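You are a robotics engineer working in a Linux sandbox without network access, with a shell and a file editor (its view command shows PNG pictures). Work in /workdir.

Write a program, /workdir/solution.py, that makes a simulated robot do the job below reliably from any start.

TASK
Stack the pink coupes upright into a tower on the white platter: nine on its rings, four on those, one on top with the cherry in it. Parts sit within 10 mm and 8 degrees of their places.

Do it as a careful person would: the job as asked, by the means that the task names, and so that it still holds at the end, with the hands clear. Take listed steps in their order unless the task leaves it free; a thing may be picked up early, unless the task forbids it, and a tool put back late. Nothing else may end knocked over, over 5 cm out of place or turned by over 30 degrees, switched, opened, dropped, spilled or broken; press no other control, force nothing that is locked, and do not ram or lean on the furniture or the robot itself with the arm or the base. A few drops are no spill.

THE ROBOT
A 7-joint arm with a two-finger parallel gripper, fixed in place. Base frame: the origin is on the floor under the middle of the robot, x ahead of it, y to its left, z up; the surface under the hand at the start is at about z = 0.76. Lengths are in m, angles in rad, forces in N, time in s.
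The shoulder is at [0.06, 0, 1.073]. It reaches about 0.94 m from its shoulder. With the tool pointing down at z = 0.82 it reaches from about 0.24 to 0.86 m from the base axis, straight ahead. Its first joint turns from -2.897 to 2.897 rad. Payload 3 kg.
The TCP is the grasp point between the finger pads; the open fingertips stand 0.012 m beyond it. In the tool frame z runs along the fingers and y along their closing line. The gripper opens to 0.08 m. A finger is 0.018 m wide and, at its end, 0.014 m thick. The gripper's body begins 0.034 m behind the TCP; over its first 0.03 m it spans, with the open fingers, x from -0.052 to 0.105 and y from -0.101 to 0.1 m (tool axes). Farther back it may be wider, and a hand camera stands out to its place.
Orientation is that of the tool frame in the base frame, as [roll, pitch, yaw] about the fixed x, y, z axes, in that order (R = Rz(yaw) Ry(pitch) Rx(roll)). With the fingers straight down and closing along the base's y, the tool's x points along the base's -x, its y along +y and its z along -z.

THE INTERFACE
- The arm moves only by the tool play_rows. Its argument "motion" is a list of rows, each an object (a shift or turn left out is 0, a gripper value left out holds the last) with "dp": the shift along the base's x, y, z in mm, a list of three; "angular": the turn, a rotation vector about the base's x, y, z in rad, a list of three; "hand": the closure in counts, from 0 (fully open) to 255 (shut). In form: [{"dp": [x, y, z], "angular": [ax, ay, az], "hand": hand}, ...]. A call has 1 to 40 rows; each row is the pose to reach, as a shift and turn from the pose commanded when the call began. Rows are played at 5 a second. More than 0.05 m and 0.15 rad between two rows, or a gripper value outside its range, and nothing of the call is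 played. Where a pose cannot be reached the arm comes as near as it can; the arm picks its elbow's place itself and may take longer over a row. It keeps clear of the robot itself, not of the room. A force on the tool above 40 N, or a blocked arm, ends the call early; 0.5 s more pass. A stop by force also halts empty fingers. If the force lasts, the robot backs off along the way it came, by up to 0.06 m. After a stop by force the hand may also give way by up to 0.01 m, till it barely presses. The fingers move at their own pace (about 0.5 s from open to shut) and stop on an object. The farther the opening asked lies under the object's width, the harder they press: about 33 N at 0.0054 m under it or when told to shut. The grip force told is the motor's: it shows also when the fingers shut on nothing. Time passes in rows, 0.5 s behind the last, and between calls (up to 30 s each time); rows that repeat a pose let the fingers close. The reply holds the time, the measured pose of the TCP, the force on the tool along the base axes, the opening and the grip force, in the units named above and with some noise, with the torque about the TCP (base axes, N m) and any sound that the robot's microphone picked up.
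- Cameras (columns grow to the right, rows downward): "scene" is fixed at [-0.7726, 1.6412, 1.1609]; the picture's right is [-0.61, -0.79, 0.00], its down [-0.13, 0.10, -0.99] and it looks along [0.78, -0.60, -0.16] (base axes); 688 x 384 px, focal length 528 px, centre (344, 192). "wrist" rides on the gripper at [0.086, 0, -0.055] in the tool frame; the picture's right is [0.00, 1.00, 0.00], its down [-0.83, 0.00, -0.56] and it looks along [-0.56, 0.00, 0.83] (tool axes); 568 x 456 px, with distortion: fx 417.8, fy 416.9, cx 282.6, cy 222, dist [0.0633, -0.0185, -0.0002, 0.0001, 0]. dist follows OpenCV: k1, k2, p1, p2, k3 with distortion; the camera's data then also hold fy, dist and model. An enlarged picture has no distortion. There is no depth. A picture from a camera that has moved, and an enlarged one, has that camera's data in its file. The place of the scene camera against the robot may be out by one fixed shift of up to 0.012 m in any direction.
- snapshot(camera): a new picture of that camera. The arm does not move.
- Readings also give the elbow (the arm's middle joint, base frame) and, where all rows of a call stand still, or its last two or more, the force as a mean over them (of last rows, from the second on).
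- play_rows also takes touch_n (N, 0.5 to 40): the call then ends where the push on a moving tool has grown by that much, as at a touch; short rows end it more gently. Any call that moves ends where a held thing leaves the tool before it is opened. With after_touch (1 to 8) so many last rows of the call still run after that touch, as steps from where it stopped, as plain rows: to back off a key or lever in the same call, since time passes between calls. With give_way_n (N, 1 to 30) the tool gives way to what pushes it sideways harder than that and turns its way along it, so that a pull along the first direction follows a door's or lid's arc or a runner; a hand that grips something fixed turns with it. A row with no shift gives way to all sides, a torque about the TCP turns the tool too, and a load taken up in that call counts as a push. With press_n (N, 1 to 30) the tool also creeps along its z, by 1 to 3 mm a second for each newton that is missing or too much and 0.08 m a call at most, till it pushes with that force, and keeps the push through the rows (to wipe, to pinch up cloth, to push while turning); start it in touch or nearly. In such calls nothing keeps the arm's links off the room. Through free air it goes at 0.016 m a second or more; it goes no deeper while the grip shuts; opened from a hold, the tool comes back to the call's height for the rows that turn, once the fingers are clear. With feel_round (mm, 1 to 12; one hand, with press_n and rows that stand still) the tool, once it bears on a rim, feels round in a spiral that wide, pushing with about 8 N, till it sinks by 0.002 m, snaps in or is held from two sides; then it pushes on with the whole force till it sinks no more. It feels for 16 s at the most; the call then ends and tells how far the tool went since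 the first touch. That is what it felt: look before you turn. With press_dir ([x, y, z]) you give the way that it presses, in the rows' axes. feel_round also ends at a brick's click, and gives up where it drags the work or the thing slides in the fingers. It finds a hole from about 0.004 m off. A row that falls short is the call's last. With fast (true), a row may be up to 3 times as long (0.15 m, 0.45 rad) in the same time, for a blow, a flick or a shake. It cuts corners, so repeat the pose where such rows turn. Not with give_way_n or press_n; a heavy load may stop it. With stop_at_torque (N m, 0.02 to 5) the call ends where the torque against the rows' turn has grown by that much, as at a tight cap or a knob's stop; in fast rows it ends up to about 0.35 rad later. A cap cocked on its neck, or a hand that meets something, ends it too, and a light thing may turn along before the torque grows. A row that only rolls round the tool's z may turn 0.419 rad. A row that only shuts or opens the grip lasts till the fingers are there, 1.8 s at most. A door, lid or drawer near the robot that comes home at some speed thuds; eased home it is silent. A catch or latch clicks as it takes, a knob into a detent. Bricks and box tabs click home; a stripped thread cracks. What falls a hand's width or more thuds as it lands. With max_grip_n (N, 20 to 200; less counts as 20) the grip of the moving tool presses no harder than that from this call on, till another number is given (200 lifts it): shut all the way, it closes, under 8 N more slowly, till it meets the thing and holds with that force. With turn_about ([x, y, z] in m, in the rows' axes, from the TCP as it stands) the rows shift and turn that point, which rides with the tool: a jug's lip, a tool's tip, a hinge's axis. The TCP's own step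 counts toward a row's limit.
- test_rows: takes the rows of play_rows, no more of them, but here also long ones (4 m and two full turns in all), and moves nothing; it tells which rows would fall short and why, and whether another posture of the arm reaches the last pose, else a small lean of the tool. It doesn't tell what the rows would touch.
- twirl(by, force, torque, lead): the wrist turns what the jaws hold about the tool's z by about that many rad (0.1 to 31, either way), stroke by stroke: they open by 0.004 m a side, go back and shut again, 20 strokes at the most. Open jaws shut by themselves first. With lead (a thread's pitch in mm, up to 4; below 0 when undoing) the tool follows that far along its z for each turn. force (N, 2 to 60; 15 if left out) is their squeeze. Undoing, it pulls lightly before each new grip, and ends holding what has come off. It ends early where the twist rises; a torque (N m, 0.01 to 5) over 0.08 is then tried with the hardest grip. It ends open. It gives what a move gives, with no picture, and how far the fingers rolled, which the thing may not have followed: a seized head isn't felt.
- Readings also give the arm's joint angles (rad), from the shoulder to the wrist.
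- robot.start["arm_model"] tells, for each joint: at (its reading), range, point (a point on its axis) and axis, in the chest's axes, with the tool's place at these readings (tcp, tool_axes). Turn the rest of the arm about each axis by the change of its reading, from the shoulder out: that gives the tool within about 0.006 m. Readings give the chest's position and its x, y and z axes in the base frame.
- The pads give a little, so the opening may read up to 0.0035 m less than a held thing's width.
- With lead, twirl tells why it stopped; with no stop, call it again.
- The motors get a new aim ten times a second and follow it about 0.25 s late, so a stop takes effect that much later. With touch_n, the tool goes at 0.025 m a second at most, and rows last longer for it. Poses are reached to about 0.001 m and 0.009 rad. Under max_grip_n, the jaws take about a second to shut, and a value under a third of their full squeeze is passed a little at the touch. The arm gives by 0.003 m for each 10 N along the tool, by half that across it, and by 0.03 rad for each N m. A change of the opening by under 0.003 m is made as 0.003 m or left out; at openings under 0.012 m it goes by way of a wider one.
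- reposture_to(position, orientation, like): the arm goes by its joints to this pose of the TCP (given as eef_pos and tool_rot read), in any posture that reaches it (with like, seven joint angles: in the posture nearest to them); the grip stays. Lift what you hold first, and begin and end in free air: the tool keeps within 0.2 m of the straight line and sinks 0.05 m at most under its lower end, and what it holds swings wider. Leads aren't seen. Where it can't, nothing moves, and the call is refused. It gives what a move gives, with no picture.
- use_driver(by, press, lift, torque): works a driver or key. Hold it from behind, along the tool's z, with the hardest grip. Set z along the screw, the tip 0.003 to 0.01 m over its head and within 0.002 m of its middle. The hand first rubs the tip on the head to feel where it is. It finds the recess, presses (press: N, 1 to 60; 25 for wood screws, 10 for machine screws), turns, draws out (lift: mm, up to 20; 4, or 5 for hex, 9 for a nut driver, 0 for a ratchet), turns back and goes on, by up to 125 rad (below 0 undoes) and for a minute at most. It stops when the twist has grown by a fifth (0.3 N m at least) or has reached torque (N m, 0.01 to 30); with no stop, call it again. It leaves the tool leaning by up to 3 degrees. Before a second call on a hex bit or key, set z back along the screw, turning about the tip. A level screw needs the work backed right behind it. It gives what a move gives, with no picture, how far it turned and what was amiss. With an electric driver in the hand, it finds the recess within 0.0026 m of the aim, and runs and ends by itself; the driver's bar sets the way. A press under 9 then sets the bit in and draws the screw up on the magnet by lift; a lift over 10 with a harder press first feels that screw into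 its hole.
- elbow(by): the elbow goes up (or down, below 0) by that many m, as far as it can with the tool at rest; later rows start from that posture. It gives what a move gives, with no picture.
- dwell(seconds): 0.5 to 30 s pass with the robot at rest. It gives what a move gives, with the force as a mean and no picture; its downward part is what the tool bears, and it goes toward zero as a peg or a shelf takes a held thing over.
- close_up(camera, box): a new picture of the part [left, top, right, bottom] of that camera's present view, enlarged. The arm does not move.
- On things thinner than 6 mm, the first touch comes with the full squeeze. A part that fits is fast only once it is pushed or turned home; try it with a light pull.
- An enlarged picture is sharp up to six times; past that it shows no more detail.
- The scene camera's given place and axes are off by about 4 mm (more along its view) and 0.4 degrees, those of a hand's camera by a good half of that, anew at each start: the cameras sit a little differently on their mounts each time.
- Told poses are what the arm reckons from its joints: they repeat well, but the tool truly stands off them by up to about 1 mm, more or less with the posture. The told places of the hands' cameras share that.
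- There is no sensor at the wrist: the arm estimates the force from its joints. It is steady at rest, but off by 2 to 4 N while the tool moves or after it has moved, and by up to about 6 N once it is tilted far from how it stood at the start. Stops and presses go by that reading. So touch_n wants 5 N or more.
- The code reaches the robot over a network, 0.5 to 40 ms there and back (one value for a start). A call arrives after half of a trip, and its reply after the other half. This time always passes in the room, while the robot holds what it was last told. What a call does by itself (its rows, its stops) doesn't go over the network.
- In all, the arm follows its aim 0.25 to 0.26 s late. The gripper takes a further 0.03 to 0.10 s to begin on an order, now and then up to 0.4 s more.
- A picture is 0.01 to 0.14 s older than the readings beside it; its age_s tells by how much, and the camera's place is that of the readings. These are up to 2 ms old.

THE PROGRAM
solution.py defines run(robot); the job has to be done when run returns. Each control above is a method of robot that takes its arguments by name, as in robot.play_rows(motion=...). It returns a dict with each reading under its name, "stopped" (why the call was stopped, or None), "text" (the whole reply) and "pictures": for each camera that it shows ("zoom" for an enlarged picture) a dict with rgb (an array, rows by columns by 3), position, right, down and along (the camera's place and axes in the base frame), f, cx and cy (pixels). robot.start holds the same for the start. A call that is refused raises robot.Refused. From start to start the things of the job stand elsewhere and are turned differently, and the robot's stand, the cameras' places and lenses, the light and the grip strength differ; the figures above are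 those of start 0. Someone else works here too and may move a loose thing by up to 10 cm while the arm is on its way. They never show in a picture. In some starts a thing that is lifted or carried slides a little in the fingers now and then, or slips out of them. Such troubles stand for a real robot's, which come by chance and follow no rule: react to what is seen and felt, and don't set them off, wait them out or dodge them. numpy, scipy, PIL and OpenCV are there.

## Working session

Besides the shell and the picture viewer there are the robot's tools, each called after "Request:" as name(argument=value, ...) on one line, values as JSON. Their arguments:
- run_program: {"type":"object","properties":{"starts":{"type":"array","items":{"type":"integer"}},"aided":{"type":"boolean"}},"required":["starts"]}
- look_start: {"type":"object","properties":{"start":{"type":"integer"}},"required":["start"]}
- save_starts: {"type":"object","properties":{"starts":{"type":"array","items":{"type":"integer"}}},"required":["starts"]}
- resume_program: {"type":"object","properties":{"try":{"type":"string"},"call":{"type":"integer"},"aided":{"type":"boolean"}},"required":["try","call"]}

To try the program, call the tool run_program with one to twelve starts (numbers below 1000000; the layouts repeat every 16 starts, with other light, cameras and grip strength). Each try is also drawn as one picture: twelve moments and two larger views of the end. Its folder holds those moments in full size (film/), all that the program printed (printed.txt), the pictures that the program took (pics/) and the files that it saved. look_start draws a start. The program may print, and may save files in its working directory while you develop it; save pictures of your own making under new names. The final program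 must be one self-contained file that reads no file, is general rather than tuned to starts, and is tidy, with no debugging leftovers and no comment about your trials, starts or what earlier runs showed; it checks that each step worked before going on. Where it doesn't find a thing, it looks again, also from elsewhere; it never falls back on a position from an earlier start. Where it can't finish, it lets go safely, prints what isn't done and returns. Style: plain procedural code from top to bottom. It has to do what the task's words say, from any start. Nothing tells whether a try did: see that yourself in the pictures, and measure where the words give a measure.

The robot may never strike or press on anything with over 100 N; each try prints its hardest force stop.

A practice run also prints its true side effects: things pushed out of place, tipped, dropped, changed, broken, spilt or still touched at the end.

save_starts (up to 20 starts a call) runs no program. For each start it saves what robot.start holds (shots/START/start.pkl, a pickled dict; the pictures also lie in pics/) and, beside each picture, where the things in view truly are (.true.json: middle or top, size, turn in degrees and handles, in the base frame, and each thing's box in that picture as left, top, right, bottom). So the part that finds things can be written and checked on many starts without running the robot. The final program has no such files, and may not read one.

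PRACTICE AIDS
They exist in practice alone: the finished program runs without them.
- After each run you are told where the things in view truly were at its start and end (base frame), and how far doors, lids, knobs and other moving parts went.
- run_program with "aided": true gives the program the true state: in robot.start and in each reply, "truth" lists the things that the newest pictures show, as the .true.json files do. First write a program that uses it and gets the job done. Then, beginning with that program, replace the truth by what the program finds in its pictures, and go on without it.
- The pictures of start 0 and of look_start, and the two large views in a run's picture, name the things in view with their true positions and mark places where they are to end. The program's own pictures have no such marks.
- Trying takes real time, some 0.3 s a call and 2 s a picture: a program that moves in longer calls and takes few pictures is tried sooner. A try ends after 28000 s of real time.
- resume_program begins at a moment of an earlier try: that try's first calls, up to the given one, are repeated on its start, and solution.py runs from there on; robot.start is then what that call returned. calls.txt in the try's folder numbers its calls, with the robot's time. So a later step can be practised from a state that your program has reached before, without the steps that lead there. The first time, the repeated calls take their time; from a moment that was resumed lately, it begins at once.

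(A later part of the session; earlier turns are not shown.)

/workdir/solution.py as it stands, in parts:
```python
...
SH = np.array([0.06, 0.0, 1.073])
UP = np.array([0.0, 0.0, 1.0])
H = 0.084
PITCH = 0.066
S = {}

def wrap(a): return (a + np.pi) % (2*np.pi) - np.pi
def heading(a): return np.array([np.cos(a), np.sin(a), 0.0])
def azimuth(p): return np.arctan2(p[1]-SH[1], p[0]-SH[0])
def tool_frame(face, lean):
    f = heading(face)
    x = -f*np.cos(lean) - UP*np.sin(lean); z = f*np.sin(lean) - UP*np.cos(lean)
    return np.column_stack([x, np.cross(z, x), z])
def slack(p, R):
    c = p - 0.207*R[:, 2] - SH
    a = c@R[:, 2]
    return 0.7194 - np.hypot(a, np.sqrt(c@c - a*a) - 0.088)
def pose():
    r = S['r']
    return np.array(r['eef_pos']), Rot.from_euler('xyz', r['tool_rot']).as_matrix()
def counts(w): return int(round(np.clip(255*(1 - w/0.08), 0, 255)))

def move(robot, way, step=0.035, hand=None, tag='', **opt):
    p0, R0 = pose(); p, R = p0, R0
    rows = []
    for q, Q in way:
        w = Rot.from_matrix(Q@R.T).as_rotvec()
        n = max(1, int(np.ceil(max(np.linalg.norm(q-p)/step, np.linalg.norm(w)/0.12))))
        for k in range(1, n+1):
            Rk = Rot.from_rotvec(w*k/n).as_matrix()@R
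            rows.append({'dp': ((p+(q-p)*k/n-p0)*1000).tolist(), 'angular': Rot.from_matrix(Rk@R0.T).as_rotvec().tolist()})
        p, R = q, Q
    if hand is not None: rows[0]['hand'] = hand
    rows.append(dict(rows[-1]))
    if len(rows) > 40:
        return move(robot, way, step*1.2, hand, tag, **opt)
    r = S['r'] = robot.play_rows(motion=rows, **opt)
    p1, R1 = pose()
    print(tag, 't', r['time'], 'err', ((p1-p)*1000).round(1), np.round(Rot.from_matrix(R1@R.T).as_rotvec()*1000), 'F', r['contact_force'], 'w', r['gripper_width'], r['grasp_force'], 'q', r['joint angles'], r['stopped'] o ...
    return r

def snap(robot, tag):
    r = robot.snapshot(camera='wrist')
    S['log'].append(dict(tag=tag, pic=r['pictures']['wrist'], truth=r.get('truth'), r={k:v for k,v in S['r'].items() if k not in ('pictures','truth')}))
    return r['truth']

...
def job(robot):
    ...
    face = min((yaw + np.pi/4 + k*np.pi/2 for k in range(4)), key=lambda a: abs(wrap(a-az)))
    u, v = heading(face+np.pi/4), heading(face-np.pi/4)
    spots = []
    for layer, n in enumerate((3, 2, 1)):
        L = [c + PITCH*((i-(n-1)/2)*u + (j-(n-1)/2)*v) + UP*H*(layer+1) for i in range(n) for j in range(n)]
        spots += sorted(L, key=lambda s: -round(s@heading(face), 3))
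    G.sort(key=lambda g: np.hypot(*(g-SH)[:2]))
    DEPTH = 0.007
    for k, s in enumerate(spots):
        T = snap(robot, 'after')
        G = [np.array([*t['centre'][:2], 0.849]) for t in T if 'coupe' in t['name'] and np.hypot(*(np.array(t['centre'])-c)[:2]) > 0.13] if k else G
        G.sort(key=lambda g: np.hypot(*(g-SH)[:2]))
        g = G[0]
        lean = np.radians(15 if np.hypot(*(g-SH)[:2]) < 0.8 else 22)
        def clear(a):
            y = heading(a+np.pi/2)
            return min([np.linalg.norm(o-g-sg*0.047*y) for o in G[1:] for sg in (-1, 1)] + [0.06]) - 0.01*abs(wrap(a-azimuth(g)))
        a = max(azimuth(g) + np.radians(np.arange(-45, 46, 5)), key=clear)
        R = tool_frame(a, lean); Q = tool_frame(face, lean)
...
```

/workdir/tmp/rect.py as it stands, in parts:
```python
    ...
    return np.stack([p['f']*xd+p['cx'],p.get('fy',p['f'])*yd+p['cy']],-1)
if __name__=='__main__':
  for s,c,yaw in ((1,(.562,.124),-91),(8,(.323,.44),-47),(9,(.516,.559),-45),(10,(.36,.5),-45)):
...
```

View /workdir/runs/004_start11/film.png

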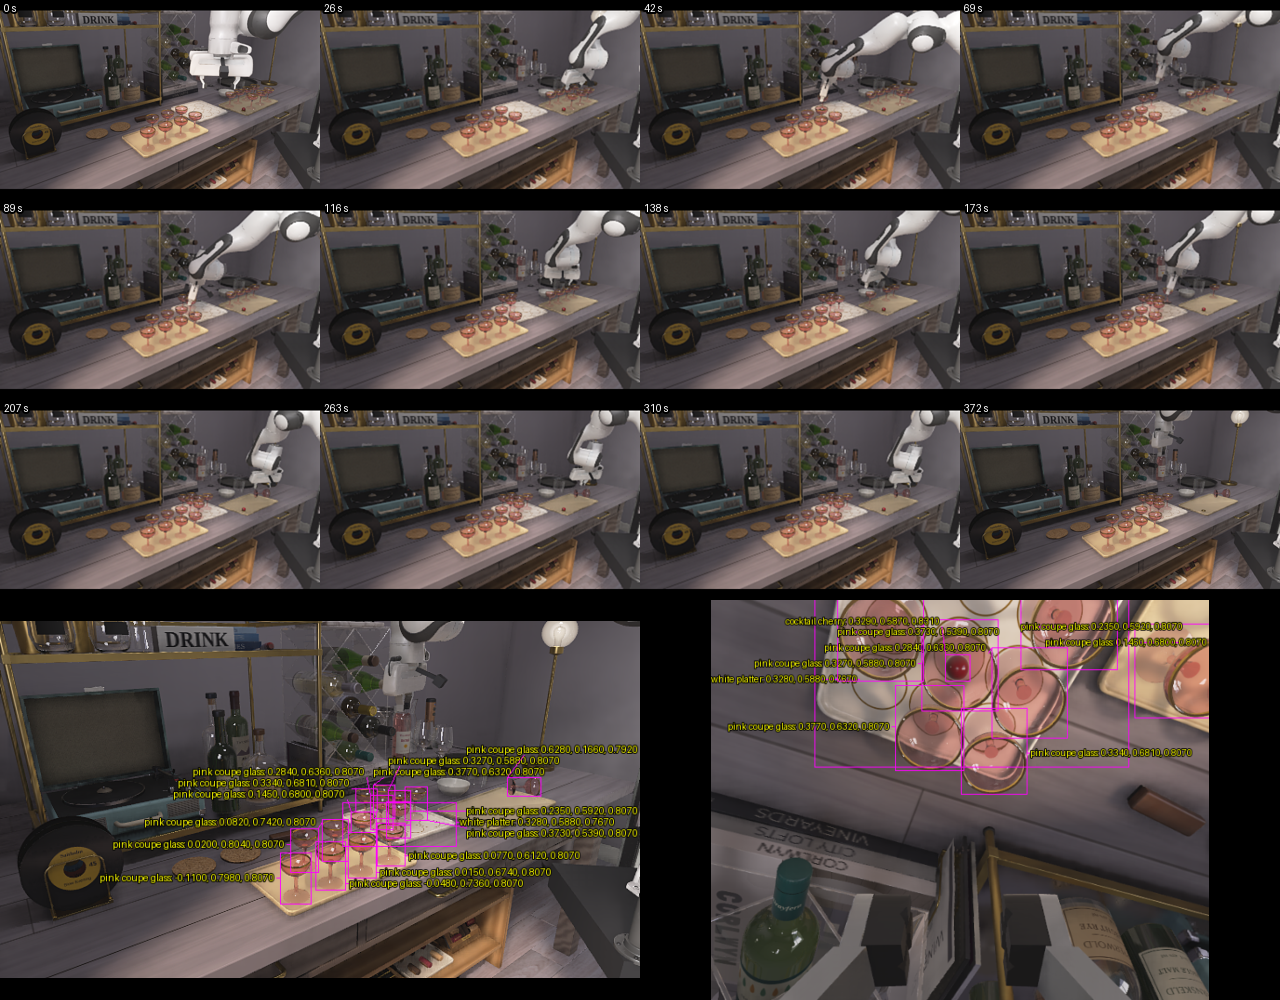

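```bash
cd /workdir; sed -n '42,72p' runs/004_start11/printed.txt | sed 's/q \[[^]]*\]//' | cut -c1-330; grep -n "left the\|heard\|MOVED" runs/004_start11/printed.txt | sed 's/q \[[^]]*\]//' | cut -c1-400
cat > tmp/mont.py <<'E'
import sys, pickle, numpy as np, cv2
from PIL import Image
def mont(ims, n, name='tmp/a.png', scale=1.0, labels=None):
    if scale!=1: ims=[cv2.resize(i,None,fx=scale,fy=scale,interpolation=cv2.INTER_AREA if scale<1 else cv2.INTER_CUBIC) for i in ims]
    h=max(i.shape[0] for i in ims); w=max(i.shape[1] for i in ims)
    G=np.zeros((h*((len(ims)+n-1)//n),w*n,3),np.uint8)
    for k,i in enumerate(ims):
        i=np.ascontiguousarray(i).copy()
        if i.ndim==2: i=np.dstack([i]*3)
        if labels: cv2.putText(i,str(labels[k]),(3,14),0,0.5,(0,255,0),1)
        G[k//n*h:k//n*h+i.shape[0],k%n*w:k%n*w+i.shape[1]]=i
    Image.fromarray(G).save(name)
if __name__=='__main__':
    L=pickle.load(open(sys.argv[1]+'/log.pkl','rb'))
    idx=eval(sys.argv[2]); 
    mont([L[i]['pic']['rgb'] for i in idx],int(sys.argv[3]),scale=float(sys.argv[4]) if len(sys.argv)>4 else 1,labels=[f"{i} {L[i]['tag']}" for i in idx])
E
python3 tmp/mont.py runs/004_start11 "[11,12,13,14,15,16,53,54,55]" 3 0.9
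```

```text
open t 89.7 err [0. 0. 0.] [0. 0. 0.] F [0.0, 0.0, -0.5] w 0.0715 0.0   ['mean force: [0.01, 0.04, -0.41]']
away t 91.6 err [ 0.3  0.1 -0.3] [0. 3. 3.] F [-0.1, 0.0, -0.6] w 0.0715 0.1   []
glass 3 [0.425 0.402 0.849] 40.0 0.05301868299202268 slack 0.30079755184067697 0.1640217757604241
hover t 93.8 err [ 0.7 -0.4  0.5] [ 2. -6. -6.] F [-1.3, 0.0, 0.1] w 0.0799 0.1   []
down t 96.9 err [-0.4 -0.3 -0.2] [-2.  4.  4.] F [-0.8, 0.2, 0.7] w 0.0799 0.0   []
grip t 98.6 err [-0.2  0.9 -0.2] [0. 0. 0.] F [-1.4, 0.9, 0.0] w 0.06 19.4   ['mean force: [-1.21, 0.96, 0.2]']
lift1 t 99.9 err [-0.2  0.3  0.4] [-2.  4.  4.] F [-1.1, 0.6, -1.3] w 0.06 19.4   []
lift t 101.3 err [ 0.7 -0.7 -1.5] [-0. -5. -4.] F [-0.2, -0.9, -1.2] w 0.0353 0.0  stopped in row 4: the held thing left the tool; the commanded pose is now the measured one ['stopped in row 4: the held thing left the tool; the commanded pose is now the measured one']
carry t 103.3 err [-0.4  0.2  0.1] [ 2. -2. -2.] F [-0.7, 0.2, 0.7] w 0.0 19.6   []
lower t 106.8 err [ 0.4  0.2 -0.3] [ 2. -2. -2.] F [0.9, 1.3, 0.7] w 0.0 20.4   []
set t 108.9 err [-0.6 -0.3  0.4] [-6.  4.  6.] F [-0.3, 1.6, 0.2] w 0.0 20.1   []
open t 110.2 err [ 0.   0.  -0.1] [0. 0. 0.] F [-0.4, 1.6, 0.1] w 0.072 0.1   ['mean force: [-0.25, 1.54, 0.12]']
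away t 112.1 err [-0.  -0.2  0.1] [-2.  2. -4.] F [-0.3, -1.0, -0.7] w 0.072 0.0   []
glass 4 [0.488 0.341 0.849] -45.0 0.05214601836602552 slack 0.2936171209857087 0.2062427176569699
hover t 115.8 err [ 0.4 -0.2 -0.1] [ 0. -3.  1.] F [-0.5, 1.3, 0.6] w 0.0799 0.1   []
down t 118.8 err [-0.5  0.5  0.1] [-1. -3.  2.] F [-2.1, -0.5, 0.1] w 0.0799 0.1   []
grip t 120.5 err [ 0.3 -0.1 -0.1] [-0.  6.  1.] F [-1.9, -1.0, 0.7] w 0.061 19.9   ['mean force: [-1.79, -0.57, 0.68]']
lift1 t 121.8 err [-0.1  0.3  0.6] [-1. -2. -4.] F [-0.2, 1.0, -0.9] w 0.061 19.1   []
lift t 123.1 err [ 0.1 -0.5 -0.4] [ 1. -2.  5.] F [-0.4, 0.2, 0.2] w 0.061 19.5   []
carry t 126.6 err [ 0.1 -0.1 -0.5] [-2. -3. -7.] F [-0.6, 0.1, -1.8] w 0.061 19.6   []
lower t 130.1 err [0.5 0.2 0.6] [-2. -1.  1.] F [-1.3, -0.4, 0.4] w 0.061 19.5   []
set t 132.4 err [-0.6  0.2 -0.3] [-2. -3.  0.] F [-1.4, 0.6, 0.0] w 0.061 19.3   []
open t 133.5 err [0.1 0.  0. ] [-1. 11.  2.] F [-2.0, 0.5, -1.0] w 0.072 0.0   ['mean force: [-1.9, 0.5, -0.77]']
away t 135.4 err [-0.1 -0.6 -0.7] [ 7. -2.  1.] F [0.4, -0.1, 0.5] w 0.072 0.0   []
glass 5 [0.434 0.4   0.849] 0.0 0.06 slack 0.30769568087363974 0.23625868354808044
hover t 137.5 err [-0.3  0.2  0.6] [-5. -3. -2.] F [-0.8, -0.7, 1.0] w 0.0799 0.0   []
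down t 140.5 err [ 0.3  0.5 -0.1] [2. 0. 0.] F [0.2, 0.8, -0.1] w 0.0799 0.1   []
grip t 142.2 err [-0.1  0.   0. ] [0. 0. 0.] F [0.0, 0.9, -0.1] w 0.061 19.2   ['mean force: [0.14, 0.82, -0.04]']
lift1 t 143.6 err [ 0.2 -0.2  0.2] [2. 0. 0.] F [-1.3, 1.6, -2.6] w 0.061 19.6   []
lift t 144.8 err [-0.4 -1.  -0.3] [2. 0. 0.] F [-1.8, -1.4, -0.4] w 0.061 19.3   []
carry t 147.4 err [0.  0.6 0.1] [ 0. -2.  2.] F [-0.1, -0.2, -0.3] w 0.061 19.2   []
49:lift t 101.3 err [ 0.7 -0.7 -1.5] [-0. -5. -4.] F [-0.2, -0.9, -1.2] w 0.0353 0.0  stopped in row 4: the held thing left the tool; the commanded pose is now the measured one ['stopped in row 4: the held thing left the tool; the commanded pose is now the measured one']
93:lift t 188.6 err [-0.4 -0.1  0.9] [2. 0. 2.] F [-0.9, -0.7, -1.0] w 0.0494 0.1  stopped in row 4: the held thing left the tool; the commanded pose is now the measured one ['stopped in row 4: the held thing left the tool; the commanded pose is now the measured one']
171:open t 369.8 err [-0.1  0.   0. ] [-0.  0.  1.] F [-1.1, -1.4, 1.2] w 0.0259 0.0   ['mean force: [-1.08, -1.33, 1.15]', 'heard: thud, thud']
```

View /workdir/tmp/a.png

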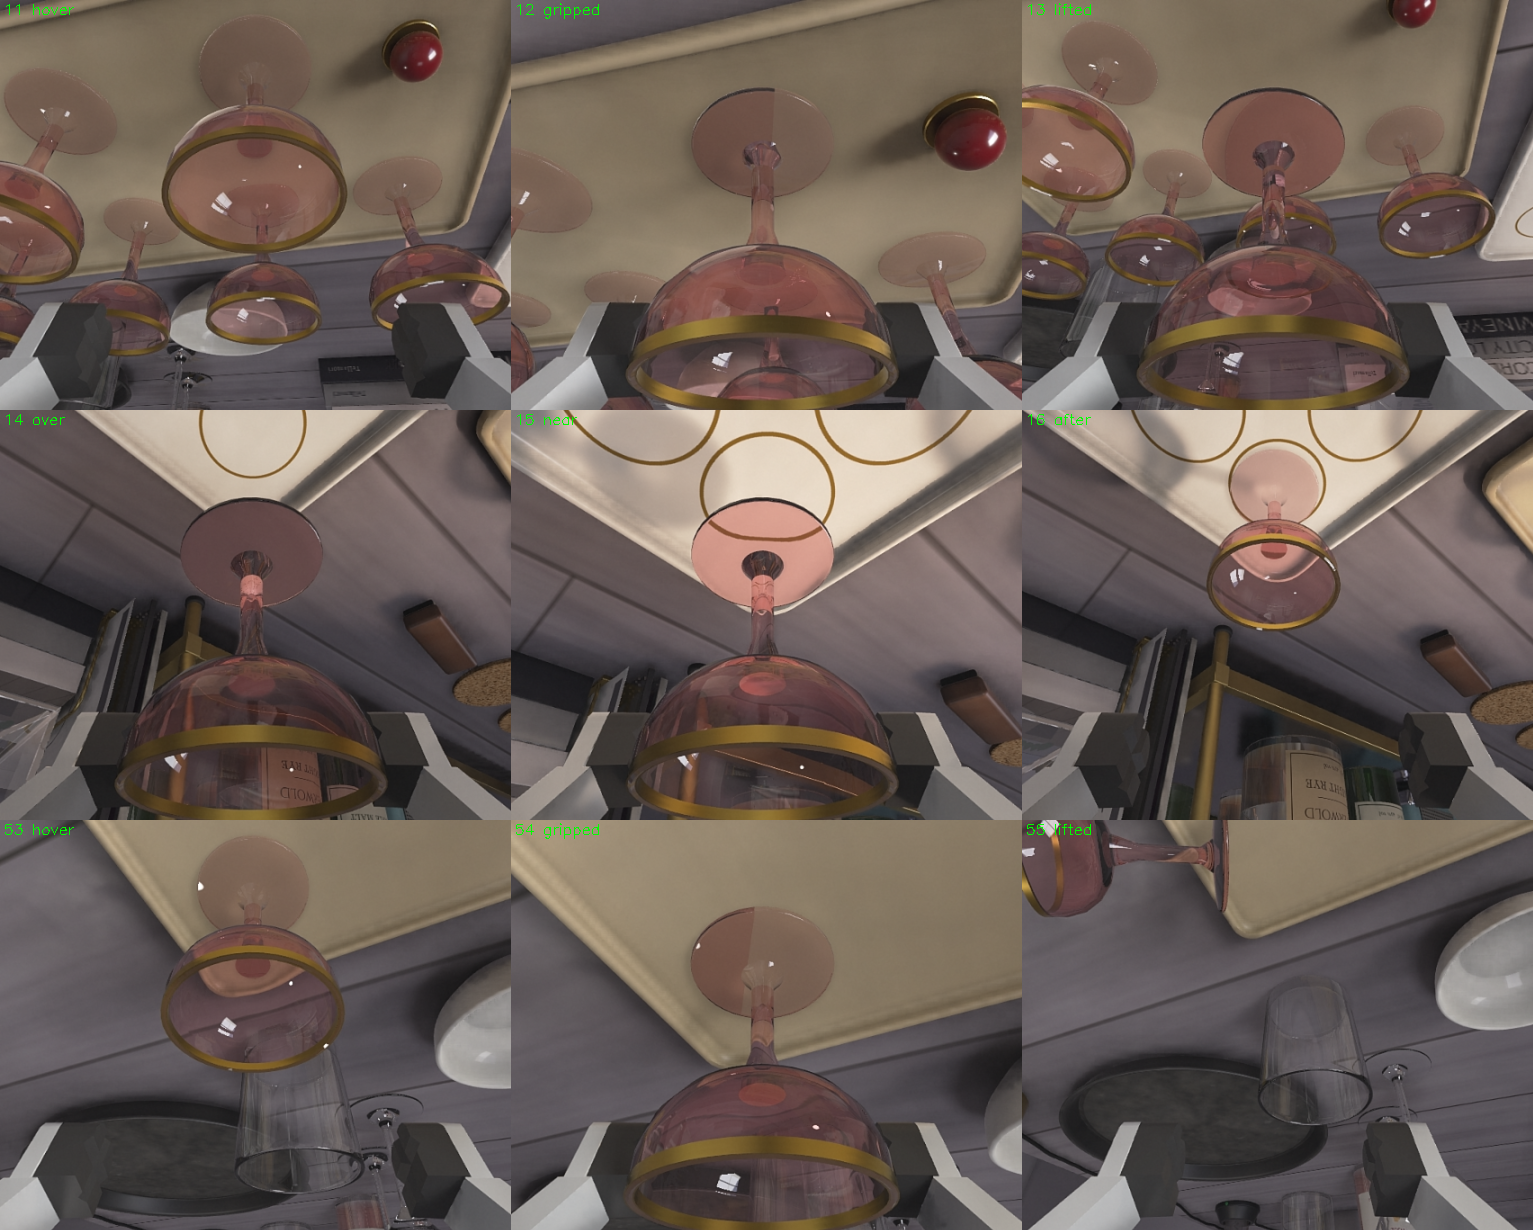

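```bash
cd /workdir; python3 - <<'E'
s=open('solution.py').read()
a=s.index("    print(tag, 't'"); b=s.index("    return r\n\ndef snap")
s=s[:a]+'''    extra = [l for l in r['text'].split('\\n') if l.startswith('heard')]
    print(tag, 't', r['time'], 'p', r['eef_pos'], 'err', ((p1-p)*1000).round(1), 'F', r['contact_force'], 'w', r['gripper_width'], r['grasp_force'], 'q', np.round(r['joint angles'],2).tolist(), r['stopped'] or '', extra or '')
'''+s[b:]
a=s.index("    for k, s in enumerate(spots):"); b=s.index("    T = snap(robot, 'after')\n    ch =")
s=s[:a]+'''    k = 0
    for attempt in range(20):
        if k == 14: break
        s = spots[k]
        T = snap(robot, 'after')
        G = [np.array([*t['centre'][:2], 0.849]) for t in T if 'coupe' in t['name'] and t['tilt'] < 5 and np.hypot(*(np.array(t['centre'])-c)[:2]) > 0.13]
        if not G: break
        G.sort(key=lambda g: np.hypot(*(g-SH)[:2]))
        g = G[0]
        lean = next((l for l in np.radians([10, 15, 20, 25]) if slack(g+UP*0.1, tool_frame(azimuth(g), l)) > 0.03), np.radians(28))
        def clear(a):
            y = heading(a+np.pi/2)
            return min([np.linalg.norm(o-g-sg*0.047*y) for o in G[1:] for sg in (-1, 1)] + [0.06]) - 0.01*abs(wrap(a-azimuth(g)))
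        a = max(azimuth(g) + np.radians(np.arange(-45, 46, 5)), key=clear)
        R = tool_frame(a, lean); Q = tool_frame(face, lean)
        print('glass', k, g, np.degrees(a-azimuth(g)).round(), clear(a), 'lean', np.degrees(lean), 'slack', slack(g, R), slack(s, Q))
        p, R0 = pose()
        hi = max(p[2], 0.93, spots[max(k-1,0)][2]+0.06)
        off = R[:, 2]*DEPTH
        move(robot, [(np.array([*p[:2], hi]), R0), (np.array([*g[:2], hi]), R), (g + UP*0.05, R)], hand=0, step=0.045, tag='hover')
        T = snap(robot, 'hover')
        g2 = min([np.array([*t['centre'][:2], 0.849]) for t in T if 'coupe' in t['name']], key=lambda o: np.linalg.norm(o-g))
        if np.linalg.norm(g2-g) > 0.003: print('MOVED', g, g2); continue
        move(robot, [(g + off, R)], step=0.012, touch_n=8, tag='down')
        move(robot, [pose()], hand=255, max_grip_n=GRIP, tag='grip')
        def state(tag):
            T = snap(robot, tag); p, R = pose()
            t = min([t for t in T if 'coupe' in t['name']], key=lambda t: np.linalg.norm(np.array(t['centre'])-p+UP*0.035))
            print('   STATE', tag, ((np.array(t['centre'])-p)*1000).round(), 'tilt', t['tilt'])
        def lost():
            if S['r']['stopped'] or S['r']['gripper_width'] < 0.055:
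                print('LOST', S['r']['stopped']); move(robot, [pose()], hand=0, tag='wait'); T = snap(robot, 'lost')
                print([(t['centre'], t['tilt'], t['yaw']) for t in T if 'coupe' in t['name'] and (t['tilt'] > 3 or np.linalg.norm(np.array(t['centre'])[:2]-g[:2]) < 0.05)])
                return True
        state('gripped')
        carry = max(0.849 + H + 0.02, s[2] + (H if k < 13 else 0) + 0.02)
        move(robot, [(g + off + UP*0.105, R)], step=0.015, tag='lift')
        if lost(): continue
        state('lifted')
        off = Q[:, 2]*DEPTH
        mid = g + off; mid[2] = carry
        move(robot, [(mid, R), (np.array([*s[:2], carry]) + off, Q)], tag='carry')
        if lost(): continue
        state('over')
        move(robot, [(s + off + UP*0.035, Q)], step=0.02, touch_n=8, tag='lower')
        if lost(): continue
        state('near')
        move(robot, [(s + off, Q)], step=0.005, touch_n=6, tag='set')
        move(robot, [pose()], hand=counts(0.072), tag='open')
        move(robot, [(s + off - 0.03*Q[:, 2], Q), (s + UP*0.09 - 0.03*heading(face), Q)], step=0.02, tag='away')
        k += 1
    if k < 14: return
'''+s[b:]
s=s.replace("PITCH = 0.066","PITCH = 0.066\nGRIP = 20")
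open('solution.py','w').write(s)
E
```

```text
(no output)
```

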